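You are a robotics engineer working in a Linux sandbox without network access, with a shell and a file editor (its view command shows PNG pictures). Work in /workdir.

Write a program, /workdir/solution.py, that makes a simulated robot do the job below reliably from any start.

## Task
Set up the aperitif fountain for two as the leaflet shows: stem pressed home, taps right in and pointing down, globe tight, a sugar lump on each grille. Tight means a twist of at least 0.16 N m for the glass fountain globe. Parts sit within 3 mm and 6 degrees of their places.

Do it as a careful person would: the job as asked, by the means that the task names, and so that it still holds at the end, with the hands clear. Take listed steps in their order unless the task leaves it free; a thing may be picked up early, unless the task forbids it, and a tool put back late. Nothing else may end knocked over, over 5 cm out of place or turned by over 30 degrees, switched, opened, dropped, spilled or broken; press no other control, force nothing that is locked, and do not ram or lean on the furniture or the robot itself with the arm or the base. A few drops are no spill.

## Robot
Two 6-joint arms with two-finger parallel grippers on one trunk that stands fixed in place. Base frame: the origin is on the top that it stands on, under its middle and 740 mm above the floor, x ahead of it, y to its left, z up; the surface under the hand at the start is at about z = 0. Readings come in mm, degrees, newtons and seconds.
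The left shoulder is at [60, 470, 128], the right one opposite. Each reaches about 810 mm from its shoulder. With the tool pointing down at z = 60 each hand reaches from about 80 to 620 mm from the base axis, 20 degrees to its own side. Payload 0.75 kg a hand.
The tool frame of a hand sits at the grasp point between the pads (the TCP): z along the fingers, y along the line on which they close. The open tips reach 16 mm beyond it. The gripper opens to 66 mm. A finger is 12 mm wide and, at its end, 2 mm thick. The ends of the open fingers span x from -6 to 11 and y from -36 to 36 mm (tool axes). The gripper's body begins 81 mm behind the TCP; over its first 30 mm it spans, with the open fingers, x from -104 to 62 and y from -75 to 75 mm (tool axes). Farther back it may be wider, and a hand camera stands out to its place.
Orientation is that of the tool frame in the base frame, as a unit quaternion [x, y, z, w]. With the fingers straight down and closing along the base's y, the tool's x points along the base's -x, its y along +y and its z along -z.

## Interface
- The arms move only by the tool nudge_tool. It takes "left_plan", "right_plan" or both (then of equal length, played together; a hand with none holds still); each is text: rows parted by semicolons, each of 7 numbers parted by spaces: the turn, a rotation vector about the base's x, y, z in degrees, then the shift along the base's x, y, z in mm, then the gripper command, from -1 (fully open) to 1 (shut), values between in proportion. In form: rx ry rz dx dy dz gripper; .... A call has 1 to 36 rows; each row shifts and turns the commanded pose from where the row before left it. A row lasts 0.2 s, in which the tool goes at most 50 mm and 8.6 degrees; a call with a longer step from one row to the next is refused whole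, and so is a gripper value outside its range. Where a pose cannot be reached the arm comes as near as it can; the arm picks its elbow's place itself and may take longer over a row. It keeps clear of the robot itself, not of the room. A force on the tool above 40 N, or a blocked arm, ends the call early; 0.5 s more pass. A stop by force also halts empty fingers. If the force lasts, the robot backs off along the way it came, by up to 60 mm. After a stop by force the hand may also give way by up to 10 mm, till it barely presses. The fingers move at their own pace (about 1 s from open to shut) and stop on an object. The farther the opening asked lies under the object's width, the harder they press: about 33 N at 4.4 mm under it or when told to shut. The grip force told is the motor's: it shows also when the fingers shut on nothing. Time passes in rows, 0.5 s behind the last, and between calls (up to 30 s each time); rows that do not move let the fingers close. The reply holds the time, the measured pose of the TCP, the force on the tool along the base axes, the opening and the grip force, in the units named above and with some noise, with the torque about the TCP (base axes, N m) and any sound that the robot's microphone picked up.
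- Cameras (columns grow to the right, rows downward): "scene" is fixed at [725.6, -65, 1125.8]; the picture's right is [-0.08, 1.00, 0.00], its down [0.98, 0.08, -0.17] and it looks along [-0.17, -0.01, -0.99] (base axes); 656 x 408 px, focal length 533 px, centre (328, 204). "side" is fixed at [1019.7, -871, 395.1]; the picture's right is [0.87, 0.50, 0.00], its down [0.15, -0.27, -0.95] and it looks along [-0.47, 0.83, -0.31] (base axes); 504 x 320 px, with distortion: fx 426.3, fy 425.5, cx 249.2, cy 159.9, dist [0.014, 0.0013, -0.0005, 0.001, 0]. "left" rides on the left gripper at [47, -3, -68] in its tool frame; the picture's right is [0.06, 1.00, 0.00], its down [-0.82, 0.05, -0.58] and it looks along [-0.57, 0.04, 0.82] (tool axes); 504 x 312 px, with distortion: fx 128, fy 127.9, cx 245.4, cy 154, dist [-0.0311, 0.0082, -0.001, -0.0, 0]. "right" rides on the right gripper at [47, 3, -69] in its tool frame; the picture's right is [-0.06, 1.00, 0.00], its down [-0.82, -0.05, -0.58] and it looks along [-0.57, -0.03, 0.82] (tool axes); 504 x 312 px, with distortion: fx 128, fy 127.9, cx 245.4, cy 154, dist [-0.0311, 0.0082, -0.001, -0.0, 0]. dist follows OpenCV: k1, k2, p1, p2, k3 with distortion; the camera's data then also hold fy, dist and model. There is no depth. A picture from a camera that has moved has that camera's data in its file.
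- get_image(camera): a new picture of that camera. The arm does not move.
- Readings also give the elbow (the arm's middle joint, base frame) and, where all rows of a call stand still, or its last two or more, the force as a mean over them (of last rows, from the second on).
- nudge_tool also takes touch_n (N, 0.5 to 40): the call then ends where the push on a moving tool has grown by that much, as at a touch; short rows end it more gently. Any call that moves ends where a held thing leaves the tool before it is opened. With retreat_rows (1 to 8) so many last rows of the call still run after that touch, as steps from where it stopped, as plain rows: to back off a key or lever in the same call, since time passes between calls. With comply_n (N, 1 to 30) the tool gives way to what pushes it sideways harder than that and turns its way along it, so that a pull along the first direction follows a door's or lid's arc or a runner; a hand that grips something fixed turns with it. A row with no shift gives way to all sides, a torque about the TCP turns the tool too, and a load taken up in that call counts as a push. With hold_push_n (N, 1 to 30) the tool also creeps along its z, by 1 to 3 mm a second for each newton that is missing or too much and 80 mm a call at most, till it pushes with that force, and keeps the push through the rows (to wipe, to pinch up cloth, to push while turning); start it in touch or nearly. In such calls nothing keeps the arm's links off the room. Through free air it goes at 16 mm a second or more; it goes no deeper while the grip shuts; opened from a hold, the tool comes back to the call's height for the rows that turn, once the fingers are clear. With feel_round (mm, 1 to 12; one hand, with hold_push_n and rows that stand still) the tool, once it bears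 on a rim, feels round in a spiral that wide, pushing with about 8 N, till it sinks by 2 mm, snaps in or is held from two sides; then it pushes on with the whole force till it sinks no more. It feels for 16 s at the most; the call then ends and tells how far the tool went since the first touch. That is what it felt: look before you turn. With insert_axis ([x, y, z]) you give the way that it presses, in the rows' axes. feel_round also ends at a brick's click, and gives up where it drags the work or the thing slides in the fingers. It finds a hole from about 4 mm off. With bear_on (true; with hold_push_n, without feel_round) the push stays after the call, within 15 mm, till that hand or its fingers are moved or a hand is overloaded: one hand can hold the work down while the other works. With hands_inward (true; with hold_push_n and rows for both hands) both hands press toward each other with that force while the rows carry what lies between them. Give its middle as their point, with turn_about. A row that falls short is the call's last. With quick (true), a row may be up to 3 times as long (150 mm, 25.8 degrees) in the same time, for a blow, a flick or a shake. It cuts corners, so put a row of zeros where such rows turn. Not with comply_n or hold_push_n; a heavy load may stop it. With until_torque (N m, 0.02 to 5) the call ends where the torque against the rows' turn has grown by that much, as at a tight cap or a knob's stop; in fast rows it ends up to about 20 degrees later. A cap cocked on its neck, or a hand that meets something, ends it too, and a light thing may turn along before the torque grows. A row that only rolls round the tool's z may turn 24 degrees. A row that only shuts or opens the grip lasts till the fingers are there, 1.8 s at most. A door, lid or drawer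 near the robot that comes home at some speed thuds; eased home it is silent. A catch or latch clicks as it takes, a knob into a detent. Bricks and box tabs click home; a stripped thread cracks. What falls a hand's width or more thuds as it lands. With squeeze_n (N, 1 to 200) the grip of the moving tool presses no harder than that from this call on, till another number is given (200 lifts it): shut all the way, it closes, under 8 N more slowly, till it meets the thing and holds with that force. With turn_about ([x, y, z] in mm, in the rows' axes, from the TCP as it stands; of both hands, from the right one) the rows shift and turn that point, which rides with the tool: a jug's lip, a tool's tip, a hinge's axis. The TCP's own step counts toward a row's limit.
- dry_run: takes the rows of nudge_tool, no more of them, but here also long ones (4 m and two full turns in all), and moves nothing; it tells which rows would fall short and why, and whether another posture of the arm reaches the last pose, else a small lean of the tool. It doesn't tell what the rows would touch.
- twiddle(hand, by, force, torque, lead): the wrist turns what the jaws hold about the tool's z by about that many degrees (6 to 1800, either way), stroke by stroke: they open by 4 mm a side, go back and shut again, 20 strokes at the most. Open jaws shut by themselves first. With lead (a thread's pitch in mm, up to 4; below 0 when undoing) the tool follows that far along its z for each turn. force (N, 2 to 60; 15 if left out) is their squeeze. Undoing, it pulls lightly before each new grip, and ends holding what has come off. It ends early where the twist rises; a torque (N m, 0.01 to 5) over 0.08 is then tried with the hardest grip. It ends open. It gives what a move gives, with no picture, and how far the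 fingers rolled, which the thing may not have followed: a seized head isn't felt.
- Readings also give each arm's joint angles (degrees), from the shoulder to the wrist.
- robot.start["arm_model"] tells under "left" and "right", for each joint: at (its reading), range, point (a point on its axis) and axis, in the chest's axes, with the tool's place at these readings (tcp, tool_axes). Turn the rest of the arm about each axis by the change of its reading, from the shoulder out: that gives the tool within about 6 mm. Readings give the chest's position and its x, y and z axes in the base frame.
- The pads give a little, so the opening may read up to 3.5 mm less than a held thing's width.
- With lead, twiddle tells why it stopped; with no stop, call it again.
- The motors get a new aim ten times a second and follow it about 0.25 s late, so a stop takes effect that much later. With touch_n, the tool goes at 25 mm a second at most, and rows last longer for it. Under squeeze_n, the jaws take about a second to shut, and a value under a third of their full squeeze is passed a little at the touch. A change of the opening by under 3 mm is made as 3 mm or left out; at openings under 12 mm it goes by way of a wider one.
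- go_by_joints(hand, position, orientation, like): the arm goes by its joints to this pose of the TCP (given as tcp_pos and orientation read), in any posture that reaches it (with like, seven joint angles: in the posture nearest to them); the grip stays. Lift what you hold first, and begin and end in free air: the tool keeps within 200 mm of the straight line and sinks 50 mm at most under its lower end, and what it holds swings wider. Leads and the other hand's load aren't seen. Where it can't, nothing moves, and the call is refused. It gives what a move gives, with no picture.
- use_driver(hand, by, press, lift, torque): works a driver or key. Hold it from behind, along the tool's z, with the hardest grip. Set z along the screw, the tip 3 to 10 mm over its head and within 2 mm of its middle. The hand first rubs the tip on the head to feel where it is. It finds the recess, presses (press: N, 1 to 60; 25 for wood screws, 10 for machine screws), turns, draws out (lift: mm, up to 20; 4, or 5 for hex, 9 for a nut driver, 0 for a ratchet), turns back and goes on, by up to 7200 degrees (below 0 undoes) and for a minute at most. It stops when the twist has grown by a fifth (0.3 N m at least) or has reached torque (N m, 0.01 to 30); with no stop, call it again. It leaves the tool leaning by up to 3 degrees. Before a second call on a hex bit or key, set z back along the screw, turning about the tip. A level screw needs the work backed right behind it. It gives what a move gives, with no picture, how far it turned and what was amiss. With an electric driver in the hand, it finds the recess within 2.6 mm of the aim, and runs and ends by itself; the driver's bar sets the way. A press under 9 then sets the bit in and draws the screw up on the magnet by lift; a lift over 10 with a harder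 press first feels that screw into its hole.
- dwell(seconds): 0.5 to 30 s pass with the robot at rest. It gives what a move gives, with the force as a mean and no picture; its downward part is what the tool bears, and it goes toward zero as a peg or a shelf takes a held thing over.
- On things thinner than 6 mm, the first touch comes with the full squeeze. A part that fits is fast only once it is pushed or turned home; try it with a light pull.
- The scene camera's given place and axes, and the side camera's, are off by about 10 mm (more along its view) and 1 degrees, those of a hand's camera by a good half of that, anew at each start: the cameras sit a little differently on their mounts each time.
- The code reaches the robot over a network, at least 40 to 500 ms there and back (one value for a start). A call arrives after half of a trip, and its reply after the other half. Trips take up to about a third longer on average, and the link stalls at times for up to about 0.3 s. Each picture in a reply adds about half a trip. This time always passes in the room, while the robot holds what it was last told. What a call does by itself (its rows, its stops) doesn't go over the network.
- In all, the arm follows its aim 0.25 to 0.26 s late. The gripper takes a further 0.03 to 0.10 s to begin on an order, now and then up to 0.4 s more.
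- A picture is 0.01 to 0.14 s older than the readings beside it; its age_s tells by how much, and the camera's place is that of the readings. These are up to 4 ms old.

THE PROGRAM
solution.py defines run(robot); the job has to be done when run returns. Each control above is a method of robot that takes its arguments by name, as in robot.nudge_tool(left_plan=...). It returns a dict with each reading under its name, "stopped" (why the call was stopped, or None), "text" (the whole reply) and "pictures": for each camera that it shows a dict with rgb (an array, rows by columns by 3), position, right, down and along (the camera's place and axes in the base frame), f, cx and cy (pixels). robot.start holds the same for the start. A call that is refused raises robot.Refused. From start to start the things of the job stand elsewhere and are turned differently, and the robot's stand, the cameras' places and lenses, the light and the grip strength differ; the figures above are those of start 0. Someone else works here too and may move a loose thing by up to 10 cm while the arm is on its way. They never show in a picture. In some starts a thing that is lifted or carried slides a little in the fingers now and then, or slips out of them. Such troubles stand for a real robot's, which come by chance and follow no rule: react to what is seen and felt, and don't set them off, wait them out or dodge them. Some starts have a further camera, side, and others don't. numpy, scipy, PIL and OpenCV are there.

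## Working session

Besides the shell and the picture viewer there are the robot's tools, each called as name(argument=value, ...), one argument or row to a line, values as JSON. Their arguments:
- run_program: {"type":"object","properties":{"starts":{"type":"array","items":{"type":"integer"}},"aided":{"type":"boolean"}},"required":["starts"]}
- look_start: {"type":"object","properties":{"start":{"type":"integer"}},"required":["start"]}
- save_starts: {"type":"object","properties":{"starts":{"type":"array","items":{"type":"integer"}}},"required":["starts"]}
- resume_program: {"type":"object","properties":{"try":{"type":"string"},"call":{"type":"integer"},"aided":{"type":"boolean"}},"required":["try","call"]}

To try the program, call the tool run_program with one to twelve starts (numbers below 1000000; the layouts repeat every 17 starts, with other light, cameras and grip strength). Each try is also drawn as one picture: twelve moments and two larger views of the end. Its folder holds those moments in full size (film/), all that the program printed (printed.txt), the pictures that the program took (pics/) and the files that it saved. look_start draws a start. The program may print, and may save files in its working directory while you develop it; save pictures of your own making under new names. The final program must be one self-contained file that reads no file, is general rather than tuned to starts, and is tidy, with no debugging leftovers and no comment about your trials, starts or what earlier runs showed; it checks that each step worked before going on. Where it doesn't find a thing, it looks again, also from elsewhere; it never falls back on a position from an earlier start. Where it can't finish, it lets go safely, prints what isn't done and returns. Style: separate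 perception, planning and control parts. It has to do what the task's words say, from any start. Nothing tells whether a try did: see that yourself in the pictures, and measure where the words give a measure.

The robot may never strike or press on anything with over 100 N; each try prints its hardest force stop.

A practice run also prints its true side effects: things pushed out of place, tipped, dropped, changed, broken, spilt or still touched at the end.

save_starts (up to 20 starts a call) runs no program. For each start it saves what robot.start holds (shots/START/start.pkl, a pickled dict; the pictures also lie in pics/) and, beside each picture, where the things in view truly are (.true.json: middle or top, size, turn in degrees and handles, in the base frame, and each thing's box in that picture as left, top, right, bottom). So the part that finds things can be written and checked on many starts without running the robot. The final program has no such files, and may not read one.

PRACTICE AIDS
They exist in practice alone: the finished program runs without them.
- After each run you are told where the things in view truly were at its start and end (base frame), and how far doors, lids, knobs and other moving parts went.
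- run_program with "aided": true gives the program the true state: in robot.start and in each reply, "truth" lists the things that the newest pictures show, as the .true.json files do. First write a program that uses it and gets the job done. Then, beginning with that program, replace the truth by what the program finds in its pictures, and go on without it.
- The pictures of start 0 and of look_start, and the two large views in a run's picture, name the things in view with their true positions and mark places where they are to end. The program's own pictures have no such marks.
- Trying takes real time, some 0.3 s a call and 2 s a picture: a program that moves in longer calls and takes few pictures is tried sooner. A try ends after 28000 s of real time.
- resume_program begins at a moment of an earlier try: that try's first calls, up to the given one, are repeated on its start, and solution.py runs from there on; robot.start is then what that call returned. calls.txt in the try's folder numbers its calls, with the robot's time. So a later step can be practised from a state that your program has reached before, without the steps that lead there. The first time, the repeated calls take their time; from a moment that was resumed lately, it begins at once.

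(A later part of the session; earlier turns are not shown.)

```bash
cd /workdir && cat src/01_geometry.py src/02_arm.py src/03_shape.py
```

```text
"""Sets up the aperitif fountain in the order of its leaflet.

Stem, glasses, grilles, sugar lumps, taps, keys and globe are put on the plinth one after the
other. The file has four parts:

  models      the arms, the grippers and the parts, as geometry
  perception  finds the parts and keeps track of them and of the hands' true places
  planning    chooses grips, postures and paths that reach and that touch nothing
  control     moves the soft arms exactly, and does and checks the steps of the job

Lengths are in mm, angles in degrees unless a name says otherwise, poses are 4 x 4 matrices.
"""
import copy
import dataclasses
import functools
import itertools

import cv2
import numpy as np
from scipy.spatial import ConvexHull
from scipy.spatial.distance import cdist
from scipy.spatial.transform import Rotation

# ======================================================================================
# Models
# ======================================================================================

X, Y, Z = np.eye(3)
RAD = np.pi / 180


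def unit(v):
    v = np.asarray(v, float)
    return v / np.maximum(np.linalg.norm(v, axis=-1, keepdims=True), 1e-12)


def norm(v):
    return np.linalg.norm(v, axis=-1)


def shift(v):
    """The pose, or poses, that shift by v."""
    v = np.asarray(v, float)
    pose = np.tile(np.eye(4), v.shape[:-1] + (1, 1))
    pose[..., :3, 3] = v
    return pose


def turn(axis, angle=1.0):
    """The pose, or poses, that turn about the origin by the rotation vector axis * angle."""
    vector = np.asarray(axis, float) * np.asarray(angle, float)[..., None]
    pose = shift(np.zeros_like(vector))
    matrices = Rotation.from_rotvec(vector.reshape(-1, 3), degrees=True).as_matrix()
    pose[..., :3, :3] = matrices.reshape(vector.shape + (3,))
    return pose


def turn_about(point, axis, angle=1.0):
    return shift(point) @ turn(axis, angle) @ shift(-np.asarray(point))


def frame(origin, z, x):
    """The pose at origin with that z axis, and its x axis as near to x as can be."""
    z = unit(z)
    y = unit(np.cross(z, x))
    pose = shift(np.broadcast_to(origin, y.shape))
    pose[..., :3, 0], pose[..., :3, 1], pose[..., :3, 2] = np.cross(y, z), y, z
    return pose


def inverse(pose):
    return np.linalg.inv(pose)


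def place(pose):
    return pose[..., :3, 3]


def apply(pose, points):
    """Points moved by a pose; with many poses, all points by each of them."""
    points = np.asarray(points, float)
    if points.ndim == 1:
        return pose[..., :3, :3] @ points + place(pose)
    return points @ np.swapaxes(pose[..., :3, :3], -1, -2) + place(pose)[..., None, :]


def rotation_vector(pose):
    matrices = pose[..., :3, :3]
    vectors = Rotation.from_matrix(matrices.reshape(-1, 3, 3)).as_rotvec(degrees=True)
    return vectors.reshape(matrices.shape[:-1])


def difference(a, b):
    """The shift and the turn, in outer axes, that lead from pose b to pose a."""
    return np.concatenate([place(a) - place(b), rotation_vector(a @ inverse(b))], -1)


def nudged(pose, step):
    """The pose shifted by step[:3] and turned about its own origin by step[3:], in outer axes."""
    step = np.asarray(step, float)
    moved = turn(step[..., 3:]) @ pose
    moved[..., :3, 3] = place(pose) + step[..., :3]
    return moved


def distance(a, b):
    """How far two poses are apart, in mm and in degrees."""
    d = difference(a, b)
    return norm(d[..., :3]), norm(d[..., 3:])


def angle_between(a, b):
    return np.arccos(np.clip((unit(a) * unit(b)).sum(-1), -1, 1)) / RAD


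def heading(v):
    return np.arctan2(v[..., 1], v[..., 0]) / RAD


def twists(pose):
    """The motions of space (as speed at the origin and spin) of the six steps of nudged."""
    return np.block([[np.eye(3), np.cross(place(pose), np.eye(3)).T * RAD],
                     [np.zeros((3, 3)), np.eye(3) * RAD]])


def carried(pose):
    """The matrix that takes motions of space from the axes of a pose to the outer axes."""
    r = pose[:3, :3]
    return np.block([[r, np.cross(place(pose), r.T).T], [np.zeros((3, 3)), r]])


class Arm:
    """The six joints of one arm: waist, shoulder, elbow, forearm roll, wrist pitch, wrist roll."""

    def __init__(self, start, hand):
        model = start["arm_model"][hand]
        used = [i for i, axis in enumerate(model["axis"]) if norm(axis) > 0]
        points = np.array(model["point"])[used] + start["chest position"]
        tcp = np.add(model["tcp"], start["chest position"])
        self.hand = hand
        self.sense = np.sign(model["axis"][0][2])
        self.limits = np.array(model["range"])[used]
        self.shoulder = points[1]
        self.upper, self.fore = norm(points[2] - points[1]), norm(points[4] - points[2])
        self.tool = norm(tcp - points[4])
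        self.bend = angle_between(points[2] - points[1], Z) - model["at"][used[1]]

    def links(self, q):
        """The poses of the six links, each on its joint's axis, and of the TCP."""
        q = np.moveaxis(np.asarray(q, float), -1, 0)
        waist = shift(self.shoulder) @ turn(Z, self.sense * q[0])
        upper = waist @ turn(Y, q[1] + self.bend)
        elbow = upper @ shift(Z * self.upper) @ turn(Y, q[2] - self.bend)
        fore = elbow @ shift(Z * self.fore) @ turn(Z, self.sense * q[3])
        wrist = fore @ turn(Y, q[4])
        hand = wrist @ turn(Z, self.sense * q[5])
        return waist, upper, elbow, fore, wrist, hand, hand @ shift(Z * self.tool)

    def tcp(self, q):
        return self.links(q)[-1]

    def joint_twists(self, q):
        """The motion of space for one degree of each joint, as columns."""
        axes = (self.sense * Z, Y, Y, self.sense * Z, Y, self.sense * Z)
        spins = np.array([link[:3, :3] @ axis for link, axis in zip(self.links(q), axes)])
        origins = np.array([place(link) for link in self.links(q)[:6]])
        return np.hstack([np.cross(origins, spins), spins]).T * RAD

    def solve(self, poses):
        """Both postures (wrist bent down, wrist bent up) for each pose; NaN where there is none."""
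        wrist = place(poses) - poses[..., :3, 2] * self.tool - self.shoulder
        span = norm(wrist)
        reached = span < self.upper + self.fore
        slope = angle_between(wrist, Z)

        def corner(near, far):
            return np.arccos(np.clip((near ** 2 + span ** 2 - far ** 2) / (2 * near * span), -1, 1)) / RAD

        waist = heading(wrist)
        shoulder = slope - corner(self.upper, self.fore) - self.bend
        forearm = slope + corner(self.fore, self.upper)
        m = np.swapaxes(turn(Z, waist) @ turn(Y, forearm), -1, -2) @ poses
        postures = []
        for side in (1, -1):
            pitch = side * np.arccos(np.clip(m[..., 2, 2], -1, 1)) / RAD
            roll = np.arctan2(side * m[..., 1, 2], side * m[..., 0, 2]) / RAD
            spin = np.arctan2(side * m[..., 2, 1], -side * m[..., 2, 0]) / RAD
            q = np.stack([self.sense * waist, shoulder, forearm - shoulder,
                          self.sense * roll, pitch, self.sense * spin], -1)
            inside = reached & np.all((q > self.limits[:, 0]) & (q < self.limits[:, 1]), -1)
            postures.append(np.where(inside[..., None], q, np.nan))
        return np.stack(postures)

    def nearest(self, poses, like):
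        """For each pose the posture that is nearest to like."""
        both = self.solve(poses)
        apart = np.nan_to_num(np.abs(both - like).sum(-1), nan=np.inf)
        return np.where((apart[0] <= apart[1])[..., None], both[0], both[1])


def along(a, b, step):
    """Points spread evenly between a and b, without the ends."""
    count = sample_count(norm(np.subtract(b, a)), step)
    return np.add(a, np.outer((np.arange(count) + 0.5) / count, np.subtract(b, a)))


def sample_count(length, step):
    return max(1, int(round(length / step)))


def rectangle(length, width):
    return np.array([[1, 1], [-1, 1], [-1, -1], [1, -1]]) * [length / 2, width / 2]


def circle(radius, count):
    angles = (np.arange(count) + 0.5) * 2 * np.pi / count
    return radius * np.stack([np.cos(angles), np.sin(angles), np.zeros(count)], 1)


class Shape:
    """A rigid body as sharp edges and turned surfaces (to see it) and convex solids (to touch it)."""

    FACETS = 12

    def __init__(self, step, shade=0, glassy=False):
        self.step = step
        self.shade = shade                  # -1: darker than what lies behind it, 1: brighter
        self.glassy = glassy                # seen by its green tint alone
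        self.rims = np.zeros((0, 4, 3))     # point, tangent and the normals of both faces
        self.limbs = np.zeros((0, 3, 3))    # centre, axis and (radius, normal outward, normal along)
        self.planes = np.zeros((0, self.FACETS + 2, 4))
        self.opaque = np.zeros(0, bool)
        self.corners = []

    def edge(self, a, b, normal_a, normal_b, at=np.eye(4)):
        rows = [[p, unit(np.subtract(b, a)), unit(normal_a), unit(normal_b)] for p in along(a, b, self.step)]
        return self._add_rims(np.array(rows), at)

    def solid(self, corners, at=np.eye(4), opaque=True):
        """Adds the convex hull of some corners."""
        corners = apply(at, corners)
        planes = ConvexHull(corners).equations
        planes = planes[np.unique(planes.round(3), axis=0, return_index=True)[1]]
        width = max(len(planes), self.planes.shape[1])
        self.planes = np.concatenate([self.planes[:, np.arange(width) % self.planes.shape[1]],
                                      planes[None, np.arange(width) % len(planes)]])
        self.opaque = np.append(self.opaque, opaque)
        self.corners.append(corners)
        return self

    def prism(self, outline, low, high, at=np.eye(4)):
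        """Adds an upright prism over a convex outline that runs anticlockwise."""
        ring = np.column_stack([outline, np.zeros(len(outline))])
        following = np.roll(ring, -1, 0)
        walls = unit(np.cross(following - ring, Z))
        for a, b, wall, before in zip(ring, following, walls, np.roll(walls, 1, 0)):
            self.edge(a + low * Z, b + low * Z, wall, -Z, at).edge(a + high * Z, b + high * Z, wall, Z, at)
            if angle_between(wall, before) > 40:
                self.edge(a + low * Z, a + high * Z, wall, before, at)
        return self.solid(np.vstack([ring + low * Z, ring + high * Z]), at)

    def box(self, length, width, low, high, at=np.eye(4)):
        return self.prism(rectangle(length, width), low, high, at)

    def mouth(self, outline, at):
        """Adds the rim of a hole in a face; at is the hole's middle with z out of the face."""
        ring = np.column_stack([np.asarray(outline)[:, :2], np.zeros(len(outline))])
        for a, b in zip(ring, np.roll(ring, -1, 0)):
            self.edge(a, b, Z, Z, at)
        return self

    def turned(self, profile, at=np.eye(4), opaque=True, seen=True):
        """Adds a body of revolution about z; the profile of (radius, z) runs up its outside."""
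        for a, b in zip(profile, profile[1:]):
            if b[1] > a[1]:
                self.solid(np.vstack([circle(r, self.FACETS) + Z * z for r, z in (a, b)]), at, opaque)
        return self._add_surface(np.array(profile, float), at) if seen else self

    def tube(self, inner, outer, low, high):
        """Adds a round wall about z."""
        spokes = circle(1, self.FACETS) * 1.02
        for pair in zip(spokes, np.roll(spokes, 1, 0)):
            self.solid([spoke * r + Z * z for spoke in pair for r in (inner, outer) for z in (low, high)], opaque=False)
        return self._add_surface(np.array([(outer, low), (outer, high), (inner, high)]), np.eye(4))

    def _add_surface(self, profile, at):
        runs = np.diff(profile, axis=0)
        normals = unit(np.stack([runs[:, 1], -runs[:, 0]], 1))
        for (radius, z), a, b in zip(profile[1:], normals, normals[1:]):
            out = circle(1, max(10, sample_count(2 * np.pi * radius, self.step)))
            faces = [out * n[0] + Z * n[1] for n in (a, b)]
            self._add_rims(np.stack([out * radius + Z * z, np.cross(Z, out), *faces], 1), at)
        for a, b, normal in zip(profile, profile[1:], normals):
            if normal[0] > 0.01:
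                rows = [[apply(at, Z * z), at[:3, 2], [radius, *normal]] for radius, z in along(a, b, self.step)]
                self.limbs = np.concatenate([self.limbs, rows])
        return self

    def _add_rims(self, rows, at):
        rows = rows @ at[:3, :3].T
        rows[:, 0] += place(at)
        self.rims = np.concatenate([self.rims, rows])
        return self

    def finish(self):
        corners = np.vstack(self.corners)
        self.middle = (corners.min(0) + corners.max(0)) / 2
        self.radius = norm(corners - self.middle).max()
        self.hull = corners[ConvexHull(corners).vertices]
        return self

    def clearance(self, points):
        """How far points in the shape's own axes lie outside it; never too much."""
        flat = points.reshape(-1, 3)
        heights = flat @ self.planes[..., :3].reshape(-1, 3).T + self.planes[..., 3].ravel()
        return heights.reshape(len(flat), *self.planes.shape[:2]).max(2).min(1).reshape(points.shape[:-1])

    def hides(self, eye, points, slack=0.35):
        """Which points, in the shape's own axes, it hides from the eye."""
        planes = self.planes[self.opaque]
        if not len(planes) or not len(points):
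            return np.zeros(len(points), bool)
        start = planes[..., :3] @ eye + planes[..., 3] + slack
        rate = ((points - eye) @ planes[..., :3].reshape(-1, 3).T).reshape(-1, *start.shape)
        crossing = -start / np.where(np.abs(rate) < 1e-9, 1e-9, rate)
        enter = np.where(rate <= -1e-9, crossing, 0).max(2)
        leave = np.where(rate > -1e-9, crossing, 1).min(2)
        return (enter < leave).any(1)

    def outline(self, eye):
        """The edges seen from an eye in the shape's own axes: points, tangents, outward directions.

        The outward direction is zero for an edge that is not on the contour; a blunt edge shows only there.
        """
        point, tangent, face_a, face_b = np.moveaxis(self.rims, 1, 0)
        view = unit(eye - point)
        facing = np.stack([(face_a * view).sum(1), (face_b * view).sum(1)])
        outward = np.where(facing.min(0)[:, None] < 0.05, face_a + face_b, 0)
        blunt = (1e-6 < norm(face_a - face_b)) & (norm(face_a - face_b) < 0.55)
        shown = np.where(blunt, facing[0] * facing[1] < 0, facing.max(0) > 0.05)
        rows = [np.stack([point, tangent, outward], 1)[shown]]
        centre, axis, (radius, across, lengthwise) = self.limbs[:, 0], self.limbs[:, 1], self.limbs[:, 2].T[..., None]
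        height = ((eye - centre) * axis).sum(1, keepdims=True)
        radial = eye - centre - axis * height
        cosine = (radius - lengthwise * height / across) / np.maximum(norm(radial), 1e-6)[:, None]
        sine = np.sqrt(np.maximum(1 - cosine ** 2, 0))
        for side in (1, -1):
            out = unit(radial) * cosine + np.cross(axis, unit(radial)) * side * sine
            limb = [centre + out * radius, axis * across - out * lengthwise, out * across + axis * lengthwise]
            rows.append(np.stack(limb, 1)[np.abs(cosine[:, 0]) < 0.97])
        rows = np.concatenate(rows)
        return np.moveaxis(rows[~self.hides(eye, rows[:, 0])], 1, 0)
```

```bash
cd /workdir && cat src/04_parts.py src/04_parts2.py
```

```text
def finger_shape(side):
    """One finger, with the origin on the tool's axis moved out by half of the opening."""
    def p(x, y, z):
        return np.array([x, side * y, z])

    shape, inner = Shape(1.0, shade=-1), -side * Y
    shape.edge(p(-2.4, 0, 16), p(-27.8, 7, -55), inner, -X)
    shape.edge(p(7.4, 2.1, 16), p(18.4, 25.7, -38), X, Z - inner)
    shape.edge(p(-2.4, 0, 16), p(7.4, 0, 16), inner, Z)
    shape.edge(p(-19.5, 7.7, -65), p(-19.5, 7.7, -78), inner, -X)
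    shape.edge(p(0.7, 1.9, -3.3), p(-18.3, 7.3, -55.4), inner, inner)
    shape.edge(p(15.9, 7.3, -55.4), p(-18.3, 7.3, -55.4), inner, inner)
    spokes = np.array([[np.cos(a), 0, np.sin(a)] for a in np.linspace(-60, 20, 12) * RAD])
    bulge = p(16.1, 26.7, -49) + 10.27 * spokes
    for a, b, spoke in zip(bulge, bulge[1:], spokes):
        shape.edge(a, b, spoke, -inner)
    blade = [p(-2.4, 0, 16), p(7.4, 0, 16), p(-2.4, 2.1, 16), p(7.4, 2.1, 16),
             p(17.5, 5.4, -38), p(18.4, 25.7, -38), p(-27.8, 7, -55), p(-24, 26.7, -55), p(16, 7, -55)]
    root = [p(x, y, z) for y in (7.7, 26.7) for x, z in ((22, -41), (26.4, -49), (20, -81), (-19.5, -81), (-19.5, -50))]
    return shape.solid(blade).solid(root).finish()


FINGERS = {side: finger_shape(side) for side in (1, -1)}

EYE, GAZE = np.array([47, 0, -68]), unit([-0.57, 0, 0.82])    # about where the camera sits and looks, in tool axes

# Balls that cover the gripper and one finger (y from the pad outward): x, y, z, radius, margin.
GRIPPER_BALLS = np.array([[0, y, -92, 20, 7] for y in (-62, -37, -12, 12, 37, 62)] + [
    [-82, 0, -104, 28, 7], [-50, 0, -112, 22, 7], [52, 0, -76, 14, 6], [35, 0, -88, 11, 6],
    [0, 0, -125, 32, 8], [0, 0, -160, 30, 8], [0, 0, -200, 36, 10]], float)
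FINGER_BALLS = np.array([
    [-0.4, 1.2, 14, 2, 0.8], [5.4, 1.2, 14, 2, 0.8], [-1, 2, 10, 3, 0.8], [5, 2, 10, 3, 0.8],
    [-2, 3.2, 5, 4, 0.8], [5.5, 3.2, 5, 4, 0.8], [-4, 5.8, -3, 5.2, 1], [6, 5.8, -3, 5.2, 1],
    [-6, 9.5, -15, 7.5, 1.5], [6.5, 9.5, -15, 7.5, 1.5], [-9, 13.5, -30, 10, 2], [7, 13.5, -30, 10, 2],
    [-16, 17, -49, 12, 3], [0, 17, -49, 12, 3], [15, 17, -49, 12, 3], [-9, 17, -69, 13, 3], [9, 17, -69, 13, 3]])


def gripper_balls(gap):
    fingers = [(FINGER_BALLS + [0, gap / 2, 0, 0, 0]) * [1, side, 1, 1, 1] for side in (1, -1)]
    return np.vstack([GRIPPER_BALLS, *fingers])


def arm_balls(arm, joints, at_tool):
    """Centres, radii and margins of balls that cover an arm, and of those given in its tool's axes."""
    links = arm.links(joints)
    upper = np.outer(np.linspace(0.3, 1, 6), Z * arm.upper)
    fore = np.outer(np.linspace(0.15, 0.87, 7), Z * arm.fore)
    centres = [apply(links[1], upper), apply(links[2], fore), apply(links[-1], at_tool[:, :3])]
    return (np.concatenate(centres, -2), np.concatenate([[45] * 6, [34] * 7, at_tool[:, 3]]),
            np.concatenate([[15] * 13, at_tool[:, 4]]))


class Balls:
    """Balls in the room, which can be in the way like a shape."""

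    def __init__(self, centres, radii):
        self.centres, self.radii = centres, radii
        self.middle = centres.mean(0)
        self.radius = (norm(centres - self.middle) + radii).max()

    @property
    def corners(self):
        spokes = unit([p for p in itertools.product((-1, 0, 1), repeat=3) if any(p)])
        return self.centres[:, None] + self.radii[:, None, None] * spokes

    def clearance(self, points):
        return (cdist(points, self.centres) - self.radii).min(1)

    def hides(self, eye, points, slack=0.0):
        rays, centres = points - eye, self.centres - eye
        reach, lengths = rays @ centres.T, (rays * rays).sum(1)[:, None]
        share = np.clip(reach / lengths, 0, 1)
        return ((centres * centres).sum(1) - 2 * share * reach + share ** 2 * lengths < (self.radii - slack) ** 2).any(1)


class Kind:
    """A kind of thing: its shape and colour, how it can lie, where it can be pinched, and its symmetry."""

    def __init__(self, name, shape, colour, least_match=0.45, rests=(Z,), ups=(), pinches=(), alike=(np.eye(4),)):
        self.name, self.shape, self.colour, self.least_match = name, shape.finish(), colour, least_match
        self.rests = rests          # its own directions that point up when it lies firmly on the table
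        self.ups = (*rests, *ups)   # and those that do when it is found lying about
        self.pinches = pinches      # middle, closing axis, width and cost
        self.alike = np.array(alike)
        points = shape.rims[:, 0]
        chosen = [points[0]]
        while len(chosen) < 40 and cdist(points, chosen).min(1).max() > 7:
            chosen.append(points[cdist(points, chosen).min(1).argmax()])
        self.balls = np.array([[*point, 3, 0] for point in chosen])


def rounded(length, width, radii):
    """A rectangle with round corners of one radius at +x and another at -x."""
    outline = []
    for quarter, corner in enumerate(rectangle(2, 2)):
        radius, angles = radii[int(corner[0] < 0)], (quarter + np.linspace(0, 1, 7)) * np.pi / 2
        outline.extend(corner * [length / 2 - radius, width / 2 - radius] + radius * np.stack([np.cos(angles), np.sin(angles)], 1))
    return np.array(outline)


SLAB, SOCKET_TOP, RING_X, BOARD_TOP = 19.5, 38.0, 70.0, 8.0
HEAD_END, HEAD_TOP, TAP_HEIGHT, BARREL_X = 22.0, 155.8, 144.0, 48.0


def plinth_shape():
    shape = Shape(2.0).prism(rounded(250, 120, (45, 29)), 0, SLAB).box(33.8, 27.4, SLAB, SOCKET_TOP)
    shape.mouth(rectangle(21, 15), shift(Z * SOCKET_TOP))
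    for side in (1, -1):
        shape.turned([(0, SLAB), (28.8, SLAB), (28.1, 24.4), (0, 24.4)], shift(X * side * RING_X))
        shape.mouth(circle(25.1, 40), shift([side * RING_X, 0, 24.4]))
    return shape


def board_shape(side):
    """The board for the stem (side 1) or for the globe (side -1) with the holders on it."""
    shape = Shape(3.0).box(290, 270, 0, BOARD_TOP).box(9.5, 19.6, BOARD_TOP, 29, shift([-36.7 * side, -25, 0]))
    for x in (20, 90):
        shape.turned([(11, BOARD_TOP), (11, 22), (0, 22)], shift([x * side, -25, 0]))
    if side > 0:
        return shape.box(34, 28, BOARD_TOP, 21.5, shift([-30, 70, 0]))
    return shape.turned([(26, BOARD_TOP), (26, 13.7), (0, 13.7)], shift(65 * Y))


def leaflet_shape():
    """The leaning card, from the middle of its lower edge; x points out of its face."""
    shape = Shape(8.0).box(4, 420, 0, 297, turn(Y, -27) @ shift(-2 * X))
    return shape.solid([(x, y, z) for y in (-210, 210) for x, z in ((-5, 0), (-140, 262), (-195, 0))], opaque=False)


def stem_shape():
    shape = Shape(1.5).box(20, 13.4, 2, 18.2).box(2 * HEAD_END, 24.8, 132.2, HEAD_TOP)
    shape.turned([(0, 18.2), (17, 18.2), (17, 22.4), (7.5, 30.3), (8, 40), (12.4, 55.2), (7.15, 86.6),
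                  (7.25, 100), (7.05, 117.5), (12, 132.2)]).turned([(5, HEAD_TOP), (5, 167), (0, 167)])
    for side in (1, -1):
        shape.mouth(rectangle(11.7, 11.7), frame([side * HEAD_END, 0, TAP_HEIGHT], side * X, Z))
    return shape


def glass_shape():
    outside = [(0, 0), (24, 0), (24, 4), (9.4, 14.8), (20.3, 30), (25.8, 61), (25.9, 82), (0, 82)]
    tinted = [(0, 0), (24, 0), (24, 4), (8, 15.5), (18.6, 30.5), (24, 61), (24.6, 82), (0, 82)]
    return Shape(1.5, shade=1, glassy=True).turned(outside, opaque=False, seen=False).turned(tinted)


def grille_shape():
    return Shape(1.5).turned([(0, 0), (20, 0), (20, 7), (29.2, 7), (29.2, 10)]).tube(27.8, 29.2, 10, 16)


def tap_shape():
    """From the face of its collar, with x along the pipe."""
    pipe, barrel = frame(np.zeros(3), X, Y), shift(X * BARREL_X)
    shape = Shape(1.0).box(10, 10, -17.3, 0, pipe).turned([(0, 0), (8.8, 0), (8.8, 2.2), (5.65, 2.2), (5.65, 39)], pipe)
    shape.turned([(0, -20.7), (3, -20.7), (4.7, -8.7), (10, -8.7), (10, 12.3), (0, 12.3)], barrel)
    return shape.mouth(circle(6, 16), barrel @ shift(12.3 * Z))


def key_shape():
    shape = Shape(1.0).box(27.4, 4.6, 21, 29.5)
    return shape.turned([(0, 0), (2.7, 0), (4, 2), (4, 15.5), (8, 15.5), (8, 17), (7, 17), (7, 30), (0, 30)])


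def globe_shape():
    shape = Shape(2.0).turned([(0, 0), (19, 0), (19, 14), (0, 14)])
    shape.turned([(19, 14), (34.8, 22.7), (46.3, 36.2), (50, 51.8), (46.3, 67.5), (37, 78.7), (28, 86)], opaque=False)
    return shape.turned([(0, 86), (28, 86), (28, 104), (0, 104)]).mouth(circle(23.3, 40), shift(104 * Z))


def leaning(angle):
    return turn(Y, angle)[:3, 2]


def around(middle, axis, first, width, cost, angles):
    """Pinches across a round piece, with the closing axis turned from the first by some angles."""
    return [(middle, apply(turn(axis, angle), first), width, cost) for angle in angles]


HALF_TURN, ROUND = turn(Z, [0, 180]), turn(Z, np.arange(0, 360, 15))

PLINTH = Kind("plinth", plinth_shape(), "pale", 0.33, pinches=[(32 * Z, X, 33.8, 0), (32 * Z, Y, 27.4, 0)])
BOARDS = (Kind("stem board", board_shape(1), "blue"), Kind("globe board", board_shape(-1), "blue"))
LEAFLET = Kind("leaflet", leaflet_shape(), "pale")
STEM = Kind("stem", stem_shape(), "pale", 0.35, [Y], [X, Z], alike=HALF_TURN,
            pinches=around(101 * Z, Z, X, 14.4, 0, range(0, 180, 15)) + [(144 * Z, X, 44, 0.7), (144 * Z, Y, 24.8, 0.7)])
GLASS = Kind("glass", glass_shape(), "green", 0.35, [Z], [leaning(15), X], [(69 * Z, Y, 51.7, 0)], ROUND)
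GRILLE = Kind("grille", grille_shape(), "pale", 0.42, [Z], [leaning(17)], [(12 * Z, Y, 58.4, 0)], ROUND)
LUMP = Kind("sugar lump", Shape(1.5).box(27, 18, -5.8, 5.8), "pale", 0.45, [Z], [Y, X],
            [(3.5 * Z, Y, 18, 0), (3.5 * Z, X, 27, 0.2)], turn([0 * Z, X, Y, Z], 180))
TAP = Kind("tap", tap_shape(), "brass", 0.35, [Y, -Y, leaning(15)], [Z, -Z],
           around(23 * X, X, Y, 11.3, 0.2, range(0, 180, 15)) + around([BARREL_X, 0, 1.5], Z, Y, 20, 0, range(-45, 46, 15)))
KEY = Kind("key", key_shape(), "dark", 0.33, [[0.3, 1, 0], [-0.3, 1, 0]], [Z, Y, -Z], alike=HALF_TURN,
           pinches=around(24 * Z, Z, Y, 14, 0, (-15, 0, 15)) + [(25.2 * Z, X, 27.4, 0.3)])
GLOBE = Kind("globe", globe_shape(), "green", 0.42, [Z, leaning(55)], [leaning(103), leaning(113)], [(96 * Z, Y, 56, 0)], ROUND)
FLAT = (PLINTH, *BOARDS)


@dataclasses.dataclass
class Fit:
    """How a kind of part is handled and goes into its seat."""
    way: np.ndarray     # out of the seat, in the part's axes
    tip: np.ndarray     # the point that goes in first
    depth: float        # how far it goes in
    inside: float       # how near to home it has to get to be surely past the seat's mouth
    play: float         # how far off the middle it can sit there
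    probe: float        # the push with which it seeks the mouth, in N
    force: float        # the most push with which it goes home, in N
    squeeze: float      # in N
    weight: float       # in N
    thread: float = 0   # the last part of the way, which it has to be screwed


FITS = {STEM: Fit(Z, 2 * Z, 16, 12.5, 0.3, 4.5, 30, 200, 1.5),
        GLASS: Fit(Z, 0 * Z, 5, 2.5, 0.8, 1.5, 1.5, 18, 0.8),
        GRILLE: Fit(Z, 0 * Z, 7, 3.5, 1.5, 1.5, 1.5, 15, 0.3),
        LUMP: Fit(Z, -5.8 * Z, 3, 3.5, 1.5, 1.5, 0, 8, 0),
        TAP: Fit(X, -17.3 * X, 17.3, 13.5, 0.5, 3, 6, 200, 0.4),
        KEY: Fit(Z, 0 * Z, 15.5, 12, 0.4, 3, 12, 200, 0.1),
        GLOBE: Fit(Z, 0 * Z, 11, 8, 0.3, 1.5, 1.5, 25, 2, 6),
        PLINTH: Fit(Z, 0 * Z, 0, 0, 0, 0, 0, 200, 0)}
TIGHT = 0.2     # the twist that makes the globe tight with some to spare, in N m


@dataclasses.dataclass(eq=False)
class Seat:
    """A place for a kind of part on the thing that takes it."""
    kind: Kind
    host: object
    local: np.ndarray
    part: object = None     # the part that is in it
    done: bool = False      # whether that has been seen to sit right

    def pose(self):
        return self.host.pose() @ self.local

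    def way(self):
        """The direction out of it."""
        return self.pose()[:3, :3] @ FITS[self.kind].way

    def offset(self, part):
        """Where the tip of a part is from its place, in the seat's axes."""
        tip = FITS[self.kind].tip
        return apply(inverse(self.pose()) @ part.pose(), tip) - tip

    def height(self, part):
        """How far a part still has to go in."""
        return self.offset(part) @ FITS[self.kind].way

    def aside(self, part):
        return self.offset(part) - self.height(part) * FITS[self.kind].way

    def holds(self, part):
        """Whether a part sits well within the limits of the task, leaving aside what has to be screwed."""
        off = distance(part.pose(), self.pose())[1] if self.kind.alike is not ROUND else angle_between(part.pose()[:3, 2], self.way())
        return norm(self.aside(part)) < 2.3 and self.height(part) < 1.5 + FITS[self.kind].thread and off < 4.5

    def holding(self, part, height, aside=0):
        """The TCP that holds a part, as it lies in the fingers, at some height before its place."""
        return self.pose() @ shift(FITS[self.kind].way * height + aside) @ inverse(part.local)


# The leaflet's steps in their order: the part, the kind of thing that takes it, and its places on each of those.
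STEPS = ((STEM, PLINTH, [shift(20.3 * Z)]),
         (GLASS, PLINTH, shift([[RING_X, 0, SLAB], [-RING_X, 0, SLAB]])),
         (GRILLE, PLINTH, shift([[RING_X, 0, 94.5], [-RING_X, 0, 94.5]])),
         (LUMP, PLINTH, shift([[RING_X, 0, 110.3], [-RING_X, 0, 110.3]])),
         (TAP, STEM, HALF_TURN @ shift([HEAD_END, 0, TAP_HEIGHT])),
         (KEY, TAP, [shift([BARREL_X, 0, -3.2])]),
         (GLOBE, STEM, [shift(HEAD_TOP * Z)]))
```

```bash
cd /workdir && cat src/05_picture.py src/06_belief.py
```

```text
# ======================================================================================
# Perception
# ======================================================================================

SIDES = ("left", "right")
OTHER = dict(zip(SIDES, SIDES[::-1]))


def read_tcp(reply, side):
    pose = shift(reply[side + "_tcp_pos"])
    pose[:3, :3] = Rotation.from_quat(reply[side + "_orientation"]).as_matrix()
    return pose


def camera_pose(data):
    return frame(data["position"], data["along"], data["right"])


def sample(image, pixels):
    """An image's values at pixels of any shape."""
    flat = pixels.reshape(-1, 2).astype(np.float32)
    grid = np.resize(flat, (len(flat) // 512 + 1, 512, 2))
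    values = cv2.remap(image, grid, None, cv2.INTER_LINEAR, borderMode=cv2.BORDER_REPLICATE)
    return values.reshape(-1, *image.shape[2:])[:len(flat)].reshape(pixels.shape[:-1] + image.shape[2:])


def blurred(image, size):
    return cv2.GaussianBlur(image.astype(np.float32), (0, 0), size)


def ramp(values, zero, one):
    return np.clip((values - zero) / (one - zero), 0, 1)


def disc(radius):
    return cv2.getStructuringElement(cv2.MORPH_ELLIPSE, (2 * int(radius) + 1,) * 2)


class Layer:
    """An image of three channels in which edges are sought."""

    ORIENTATIONS = 8

    def __init__(self, image):
        self.image, self._responses = image, {}

    def edges_across(self, pixels, normals, shades, reach, count=4):
        """The strongest edges across each pixel: their offsets along its normal, and their strengths.

        Where shade is 1 only edges count that get darker along the normal, where -1 brighter.
        """
        steps = np.arange(-reach - 1, reach + 1.01, 0.5)
        sideways = np.stack([-normals[:, 1], normals[:, 0]], 1)
        line = pixels[:, None] + steps[:, None] * normals[:, None]
        before, middle, after = (sample(self.image, line + s * sideways[:, None]) for s in (-1, 0, 1))
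        profile = (before + middle + after) / 3
        change = profile[:, 2:] - profile[:, :-2]
        slope = np.where(change.sum(2) * shades[:, None] > 0, 0, norm(change))
        askew = norm(after - before)[:, 1:-1] / 2
        left, peak, right = slope[:, :-2], slope[:, 1:-1], slope[:, 2:]
        strength = np.where((peak >= left) & (peak > right), peak - 1.2 * askew[:, 1:-1], 0)
        offsets = steps[2:-2] + 0.25 * (right - left) / np.maximum(2 * peak - left - right, 1e-3)
        best = np.argsort(-strength, 1)[:, :count]
        return np.take_along_axis(offsets, best, 1), np.maximum(np.take_along_axis(strength, best, 1), 0)

    def response(self, spread):
        """For each orientation and pixel, how sure it is that such an edge lies within spread of it."""
        if spread not in self._responses:
            if spread == 0:
                dx, dy = (cv2.Sobel(self.image, cv2.CV_32F, *order, scale=0.125) for order in ((1, 0), (0, 1)))
                xx, xy, yy = (cv2.transform(product, np.ones((1, 3))) for product in (dx * dx, 2 * dx * dy, dy * dy))
                spokes = turn(Z, np.arange(self.ORIENTATIONS) * 180 / self.ORIENTATIONS)[:, :2, 0].astype(np.float32)
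                slopes = np.sqrt(np.abs([xx * c * c + xy * c * s + yy * s * s for c, s in spokes]))
                clear = np.maximum(slopes - 1.5 * np.roll(slopes, self.ORIENTATIONS // 2, 0) - 1.5, 0)
                maps = clear / (clear + 6)
            else:
                maps = np.stack([blurred(cv2.dilate(m, disc(spread)), 0.6 * spread) for m in self.response(0)])
            maps[:, [0, -1]] = maps[:, :, [0, -1]] = maps.mean()
            self._responses[spread] = maps
        return self._responses[spread]

    def respond(self, pixels, normals, spread):
        """The response at pixels to edges with those normals."""
        bins = np.round(heading(normals) / 180 * self.ORIENTATIONS).astype(int) % self.ORIENTATIONS
        u, v = (np.clip(pixels[..., i] + 0.5, 0, self.image.shape[1 - i] - 1).astype(int) for i in (0, 1))
        return self.response(spread)[bins, v, u]


class Picture:
    """One picture with its lens and its colours."""

    def __init__(self, camera, data):
        self.camera = camera
        self.rgb = np.asarray(data["rgb"], np.float32)
        self.size = np.array(self.rgb.shape[1::-1])
        self.focal = np.array([data["f"], data.get("fy", data["f"])])
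        self.centre = np.array([data["cx"], data["cy"]]) - 0.5
        self.lens = np.asarray(data.get("dist", np.zeros(5)), float)
        self.pose = camera_pose(data)

    def pixels(self, points):
        """Where points given in the camera's axes appear; far outside for those behind it."""
        depth = np.maximum(points[..., 2], 1e-3)
        x, y = np.clip(points[..., 0] / depth, -4, 4), np.clip(points[..., 1] / depth, -4, 4)
        k1, k2, p1, p2, _ = self.lens
        r2 = x * x + y * y
        bent = 1 + r2 * (k1 + k2 * r2)
        u = x * bent + 2 * p1 * x * y + p2 * (r2 + 2 * x * x)
        v = y * bent + 2 * p2 * x * y + p1 * (r2 + 2 * y * y)
        return np.stack([u, v], -1) * self.focal + self.centre

    def project(self, points):
        return self.pixels(apply(inverse(self.pose), points))

    def rays(self, pixels):
        """The directions, in outer axes, in which pixels look."""
        pixels = np.asarray(pixels, float)
        flat = (pixels - self.centre) / self.focal
        ones = np.ones(flat.shape[:-1] + (1,))
        for _ in range(6):
            flat = flat + 0.9 * (pixels - self.pixels(np.concatenate([flat, ones], -1))) / self.focal
        return unit(np.concatenate([flat, ones], -1)) @ self.pose[:3, :3].T

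    def on_plane(self, pixels, z):
        rays = self.rays(pixels)
        return place(self.pose) + rays * ((z - self.pose[2, 3]) / np.minimum(rays[..., 2:], -1e-3))

    def inside(self, pixels, margin=3):
        return np.all((pixels > margin) & (pixels < self.size - 1 - margin), -1)

    def tints(self):
        """Each pixel as a mix of the wood and the board near it: warmth (wood 1, board -1), greenness, brightness."""
        rgb = blurred(self.rgb, 0.7) + 1
        small = rgb[::4, ::4]
        redness = (small[..., 0] - small[..., 2]) / small.sum(2)
        grounds = []
        for chosen, usual in ((redness > 0.13, (170, 125, 83)), (redness < -0.09, (72, 102, 126))):
            colour = np.median(np.vstack([small[chosen & (small.max(2) > 70)], [usual] * 15]), 0)
            alike = (angle_between(small, colour) < 4.5) & (np.abs(np.log(norm(small) / norm(colour))) < 0.6)
            weights = cv2.erode(alike.astype(np.uint8), disc(1))[..., None]
            local = (blurred(small * weights, 6) + 0.02 * colour) / (blurred(weights, 6)[..., None] + 0.02)
            grounds.append(cv2.resize(local.astype(np.float32), self.size))
        wood, blue = grounds
        normal = unit(np.cross(blue, wood))
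        warm, cold, green = ((rgb * axis).sum(2) for axis in (np.cross(normal, blue), np.cross(wood, normal), normal))
        total = np.maximum(warm + cold, 1)
        maps = (warm - cold) / total, green / np.maximum(rgb.sum(2), 220), total / norm(np.cross(blue, wood))
        return [m.astype(np.float32) for m in maps]

    def standout(self):
        """How surely each pixel shows something other than table or board, from 0 to 1."""
        warmth, green, _ = self.tints
        return blurred(np.maximum(ramp(np.abs(warmth), 0.8, 0.4), ramp(green, 0.006, 0.018)), 1)

    def hues(self):
        """How surely each pixel has each of the colours of the things, from 0 to 1."""
        warmth, green, brightness = self.tints
        pale = cv2.morphologyEx(ramp(np.abs(warmth), 0.8, 0.5) * ramp(brightness, 0.5, 0.7), cv2.MORPH_OPEN, np.ones((3, 3)))
        brass, tinted = ramp(green, 0.015, 0.03), ramp(green, 0.003, 0.008)
        dark = ramp(brightness, 0.8, 0.6) * ramp(np.abs(warmth), 0.9, 0.7)
        return {"blue": ramp(warmth, -0.3, -0.7), "pale": pale * ramp(green, 0.014, 0.006),
                "brass": np.maximum(brass, 0.6 * np.maximum(pale, tinted)), "green": np.maximum(tinted, 0.7 * pale),
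                "dark": np.maximum(dark, 0.8 * brass)}

    def covered(self, things, margin):
        """Which pixels some shapes at their poses cover."""
        mask = np.zeros(self.rgb.shape[:2], np.uint8)
        for shape, pose in things:
            for corners in shape.corners:
                points = apply(inverse(self.pose) @ pose, corners)
                if points[:, 2].min() > 5:
                    cv2.fillConvexPoly(mask, cv2.convexHull(self.pixels(points).round().astype(np.int32)), 1)
        return cv2.dilate(mask, disc(margin)) > 0

    def colours(self):
        return Layer(blurred(self.rgb, 0.6))

    def greenery(self):
        """The faint green of glass, which shows its outline before any background."""
        return Layer(cv2.merge([2600 * np.clip(self.tints[1], -0.02, 0.04)] * 3))


class Edges:
    """The edges that a body should show in a picture, and those found near them."""

    FAINT = 6.0     # the contrast of an edge that is half trusted

    def __init__(self, picture, shape, pose, blockers=(), spacing=2.0):
        eye = place(picture.pose)
        self.picture, self.layer = picture, picture.greenery if shape.glassy else picture.colours
        local, tangents, outward = shape.outline(apply(inverse(pose), eye))
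        points, tangents, outward = apply(pose, local), tangents @ pose[:3, :3].T, outward @ pose[:3, :3].T
        tangents *= np.where((np.cross(points - eye, tangents) * outward).sum(1) < 0, -1, 1)[:, None]
        pixels = picture.project(points)
        runs = (picture.project(points + 0.1 * tangents) - pixels) / 0.1
        lengths = norm(runs) * shape.step
        keep = picture.inside(pixels) & (np.cumsum(np.minimum(lengths / spacing, 1)) % 1 < lengths / spacing)
        for other, at in blockers:
            middle = apply(at, other.middle) - eye
            rays = points - eye
            nearest = rays * np.clip(rays @ middle / (rays * rays).sum(1), 0, 1)[:, None]
            test = keep & (norm(nearest - middle) < other.radius)
            keep[test] = ~other.hides(apply(inverse(at), eye), apply(inverse(at), points[test]), slack=0.1)
        self.local, self.pixels, self.contours = local[keep], pixels[keep], outward[keep].any(1)
        self.normals = unit(runs[keep] @ [[0, 1], [-1, 0]])
        self.shades = shape.shade * self.contours
        self.count = keep.sum()

    def search(self, reach):
        self.offsets, self.strengths = self.layer.edges_across(self.pixels, self.normals, self.shades, reach)
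        return self

    def across(self, points):
        return ((self.picture.project(points) - self.pixels) * self.normals).sum(-1)

    def rows(self, pose):
        """How far each edge moves across itself, in pixels, with the body's motion."""
        points = apply(pose, self.local)
        probes = self.across(points + 0.05 * np.eye(4, 3)[:, None])
        pull = (probes[:3] - probes[3]).T / 0.05
        return np.hstack([pull, np.cross(points, pull)])

    def measure(self, pose, width):
        """Residuals in pixels, their weights, and their change with the body's motion."""
        misses = self.offsets - self.across(apply(pose, self.local))[:, None]
        trust = self.strengths ** 2 / (self.strengths ** 2 + self.FAINT ** 2)
        merit = trust * np.sqrt(self.strengths) * np.exp(-0.5 * (misses / width) ** 2)
        rows, best = np.arange(self.count), merit.argmax(1)
        residuals = misses[rows, best]
        weights = trust[rows, best] / (1 + (residuals / width) ** 2) ** 2 * np.where(self.contours, 1, 0.6)
        return residuals, weights, self.rows(pose)

    def match(self, pose):
        """The share of the edges that are found where the pose puts them."""
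        return self.measure(pose, 1.2)[1].sum() / np.where(self.contours, 1, 0.6).sum()


class Belief:
    """The joint uncertainty of everything that is estimated: an extended Kalman filter."""

    SIZE = 180

    def __init__(self):
        self.error = np.zeros(self.SIZE)
        self.covariance = np.zeros((self.SIZE, self.SIZE))
        self.members = []

    def claim(self, member, sigma):
        first = self.members[-1].slot.stop if self.members else 0
        self.members.append(member)
        member.slot = slice(first, first + len(sigma))
        self.forget(member.slot, np.diag(np.square(sigma)))

    def forget(self, slot, covariance):
        self.covariance[slot], self.covariance[:, slot] = 0, 0
        self.covariance[slot, slot] = covariance

    def propose(self, link, information, pull):
        """Tries the error that best explains a measured motion; link takes errors to that motion."""
        cross = self.covariance @ link.T
        gain = np.linalg.inv(np.eye(len(link)) + information @ link @ cross)
        self.error = cross @ gain @ (pull + information @ link @ self.error)

    def accept(self, link, information):
        cross = self.covariance @ link.T
        self.covariance -= cross @ np.linalg.solve(np.eye(len(link)) + information @ link @ cross, information) @ cross.T
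        self.covariance = (self.covariance + self.covariance.T) / 2
        for member in self.members:
            member.absorb(self.error[member.slot])
        self.discard()

    def discard(self):
        self.error = np.zeros(self.SIZE)


class Frame:
    """A pose that is estimated, relative to a parent or to the room."""

    def __init__(self, belief, local, sigma, parent=None):
        self.belief, self.local, self.parent = belief, local, parent
        belief.claim(self, sigma)

    def absorb(self, error):
        self.local = nudged(self.local, error) if error.any() else self.local

    def pose(self):
        error = self.belief.error[self.slot]
        local = nudged(self.local, error) if error.any() else self.local
        return self.parent.pose() @ local if self.parent else local

    def motion(self):
        """The motion of space with which it moves for each error of the belief, as columns."""
        if not self.parent:
            columns, outer = np.zeros((6, self.belief.SIZE)), np.eye(4)
        else:
            columns, outer = self.parent.motion(), self.parent.pose()
        columns[:, self.slot] += carried(outer) @ twists(self.local)
        return columns

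    def _spread(self, sigma, axes):
        """The covariance of steps of that size in some axes, which are given in the room."""
        if axes is None:
            return np.diag(np.square(sigma))
        inner = inverse(self.parent.pose()) @ axes if self.parent else axes
        steps = np.linalg.solve(twists(self.local), carried(inner) @ twists(np.eye(4))) * sigma
        return steps @ steps.T

    def reset(self, parent, pose, sigma, axes=None):
        """Puts it at a pose in the room, from now on carried by that parent."""
        self.parent = parent
        self.local = inverse(parent.pose()) @ pose if parent else pose
        self.belief.forget(self.slot, self._spread(sigma, axes))

    def loosen(self, sigma, axes=None):
        self.belief.covariance[self.slot, self.slot] += self._spread(sigma, axes)

    def doubt(self, other, point):
        """How uncertain the place of a point on it is, seen from another frame."""
        link = self.motion() - other.motion()
        link = link[:3] + np.cross(link[3:].T, point).T
        return np.sqrt(np.trace(link @ self.belief.covariance @ link.T))


class Linkage:
    """The true place of an arm's end: each joint is read with an offset, and the arm stands shifted."""

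    def __init__(self, belief, arm):
        self.belief, self.arm = belief, arm
        self.values = np.zeros(9)
        self.joints, self.rest = np.zeros(6), np.eye(4)
        belief.claim(self, [0.7, 0.7, 0.7, 3, 3, 3, 9, 9, 5])

    @property
    def offsets(self):
        return (self.values + self.belief.error[self.slot])[:6]

    @property
    def stand(self):
        return shift((self.values + self.belief.error[self.slot])[6:])

    def absorb(self, error):
        self.values = self.values + error

    def read(self, joints, tcp):
        self.joints, self.rest = joints, inverse(self.arm.tcp(joints)) @ tcp

    def pose(self):
        return self.stand @ self.arm.tcp(self.joints + self.offsets) @ self.rest

    def motion(self):
        columns = np.zeros((6, self.belief.SIZE))
        columns[:, self.slot] = np.hstack([carried(self.stand) @ self.arm.joint_twists(self.joints + self.offsets),
                                           np.eye(6)[:, :3]])
        return columns


class Tool(Frame):
    """The true TCP. It wanders a little about the end of its linkage as the arm moves."""

    WANDER = np.array([0.9, 0.9, 0.9, 0.2, 0.2, 0.2])
    OPEN = 66.0

    def __init__(self, belief, arm):
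        super().__init__(belief, np.eye(4), self.WANDER, Linkage(belief, arm))
        self.gap = self.OPEN

    def read(self, joints, tcp, gap):
        kept = np.exp(-np.abs(joints - self.parent.joints).sum() / 60)
        self.local = nudged(np.eye(4), kept * difference(self.local, np.eye(4)))
        self.belief.covariance[self.slot] *= kept
        self.belief.covariance[:, self.slot] *= kept
        self.loosen(self.WANDER * np.sqrt(1 - kept ** 2))
        self.parent.read(joints, tcp)
        self.gap = gap

    def fingers(self):
        return [(shape, self.pose() @ shift(Y * side * self.gap / 2)) for side, shape in FINGERS.items()]


class Body(Frame):
    """A thing in the room."""

    def __init__(self, belief, kind, pose, sigma):
        super().__init__(belief, pose, sigma)
        self.kind, self.shape = kind, kind.shape
        self.known = True       # false while it has to be looked for
        self.match = None       # the share of its edges that the last picture showed where expected
        self.inspected = False  # whether it has been seen from close by since it was last moved

    def middle(self):
        return apply(self.pose(), self.shape.middle)

    def seen(self):
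        return (self.match or 0) > self.kind.least_match


def edge_information(residuals, weights, rows, contours, most=40, noise=0.45, swelling=0.3):
    """What edges tell about a motion, as information matrix and pull.

    Edges next to each other share their errors, so no more than some of them count; and the
    whole contour may look swollen or shrunk by blur.
    """
    weights = weights * min(1, most / max(weights.sum(), 1e-6)) / noise ** 2
    rows = np.column_stack([rows, contours])
    information, pull = rows.T @ (rows * weights[:, None]), rows.T @ (weights * residuals)
    share = information[:-1, -1] / (information[-1, -1] + swelling ** -2)
    return information[:-1, :-1] - np.outer(share, information[-1, :-1]), pull[:-1] - share * pull[-1]


def cross_entropy(score, size, spreads, count=300):
    """The best point of a score over standard normal variables, sought with ever sharper responses."""
    random = np.random.default_rng(0)
    mean, covariance = np.zeros(size), np.eye(size) * 1.5
    for spread in spreads:
        samples = random.multivariate_normal(mean, covariance, count)
        samples[0] = mean
        elite = samples[np.argsort(-score(samples, spread))[:count // 12]]
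        mean, covariance = elite.mean(0), np.cov(elite.T) * 1.3 + np.eye(size) * 2e-4
    return mean


def sight(body, camera, picture, blockers):
    """Fits a body's edges in a picture and lets the belief learn from it if they match.

    Gives the share of the edges that match, or None if too little of the body is in view.
    """
    belief = body.belief
    picture.pose = camera.pose()
    edges = Edges(picture, body.shape, body.pose(), blockers)
    if edges.count < 14:
        return None
    link = body.motion() - camera.motion()
    values, vectors = np.linalg.eigh(link @ belief.covariance @ link.T)
    root = vectors * np.sqrt(np.maximum(values, 1e-14))
    blur = np.sqrt(np.mean(np.square(edges.rows(body.pose()) @ root).sum(1)))
    if blur > 1.6:
        centre = shift(body.middle())
        steps = np.linalg.solve(twists(centre), root)
        thinned = slice(None, None, 1 + edges.count // 120)
        points, normals = apply(inverse(centre) @ body.pose(), edges.local[thinned]), edges.normals[thinned]

        def score(samples, spread):
            pixels = picture.pixels(apply(inverse(picture.pose) @ nudged(centre, samples @ steps.T), points))
            return edges.layer.respond(pixels, normals, spread).mean(1) - 0.003 * np.square(samples).sum(1)

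        best = cross_entropy(score, 6, [s for s in (6, 6, 4, 4, 2, 2, 1, 1) if s < 1.3 * blur])
        belief.error = belief.covariance @ link.T @ np.linalg.lstsq(root.T, best, rcond=None)[0]
    for reach, width in ((5, 2.2), (3, 1.2), (2, 0.8))[int(blur < 0.8):]:
        picture.pose = camera.pose()
        edges = Edges(picture, body.shape, body.pose(), blockers)
        if edges.count < 10:
            belief.discard()
            return None
        edges.search(reach)
        for _ in range(2):
            information, pull = edge_information(*edges.measure(body.pose(), width), edges.contours)
            belief.propose(link, information, pull)
            picture.pose = camera.pose()
    match = edges.match(body.pose())
    surprise = norm(np.linalg.lstsq(root, link @ belief.error, rcond=None)[0])
    if match > body.kind.least_match and surprise < 6.5:
        belief.accept(link, information)
    else:
        belief.discard()
        match = min(match, body.kind.least_match)
    picture.pose = camera.pose()
    return match
```

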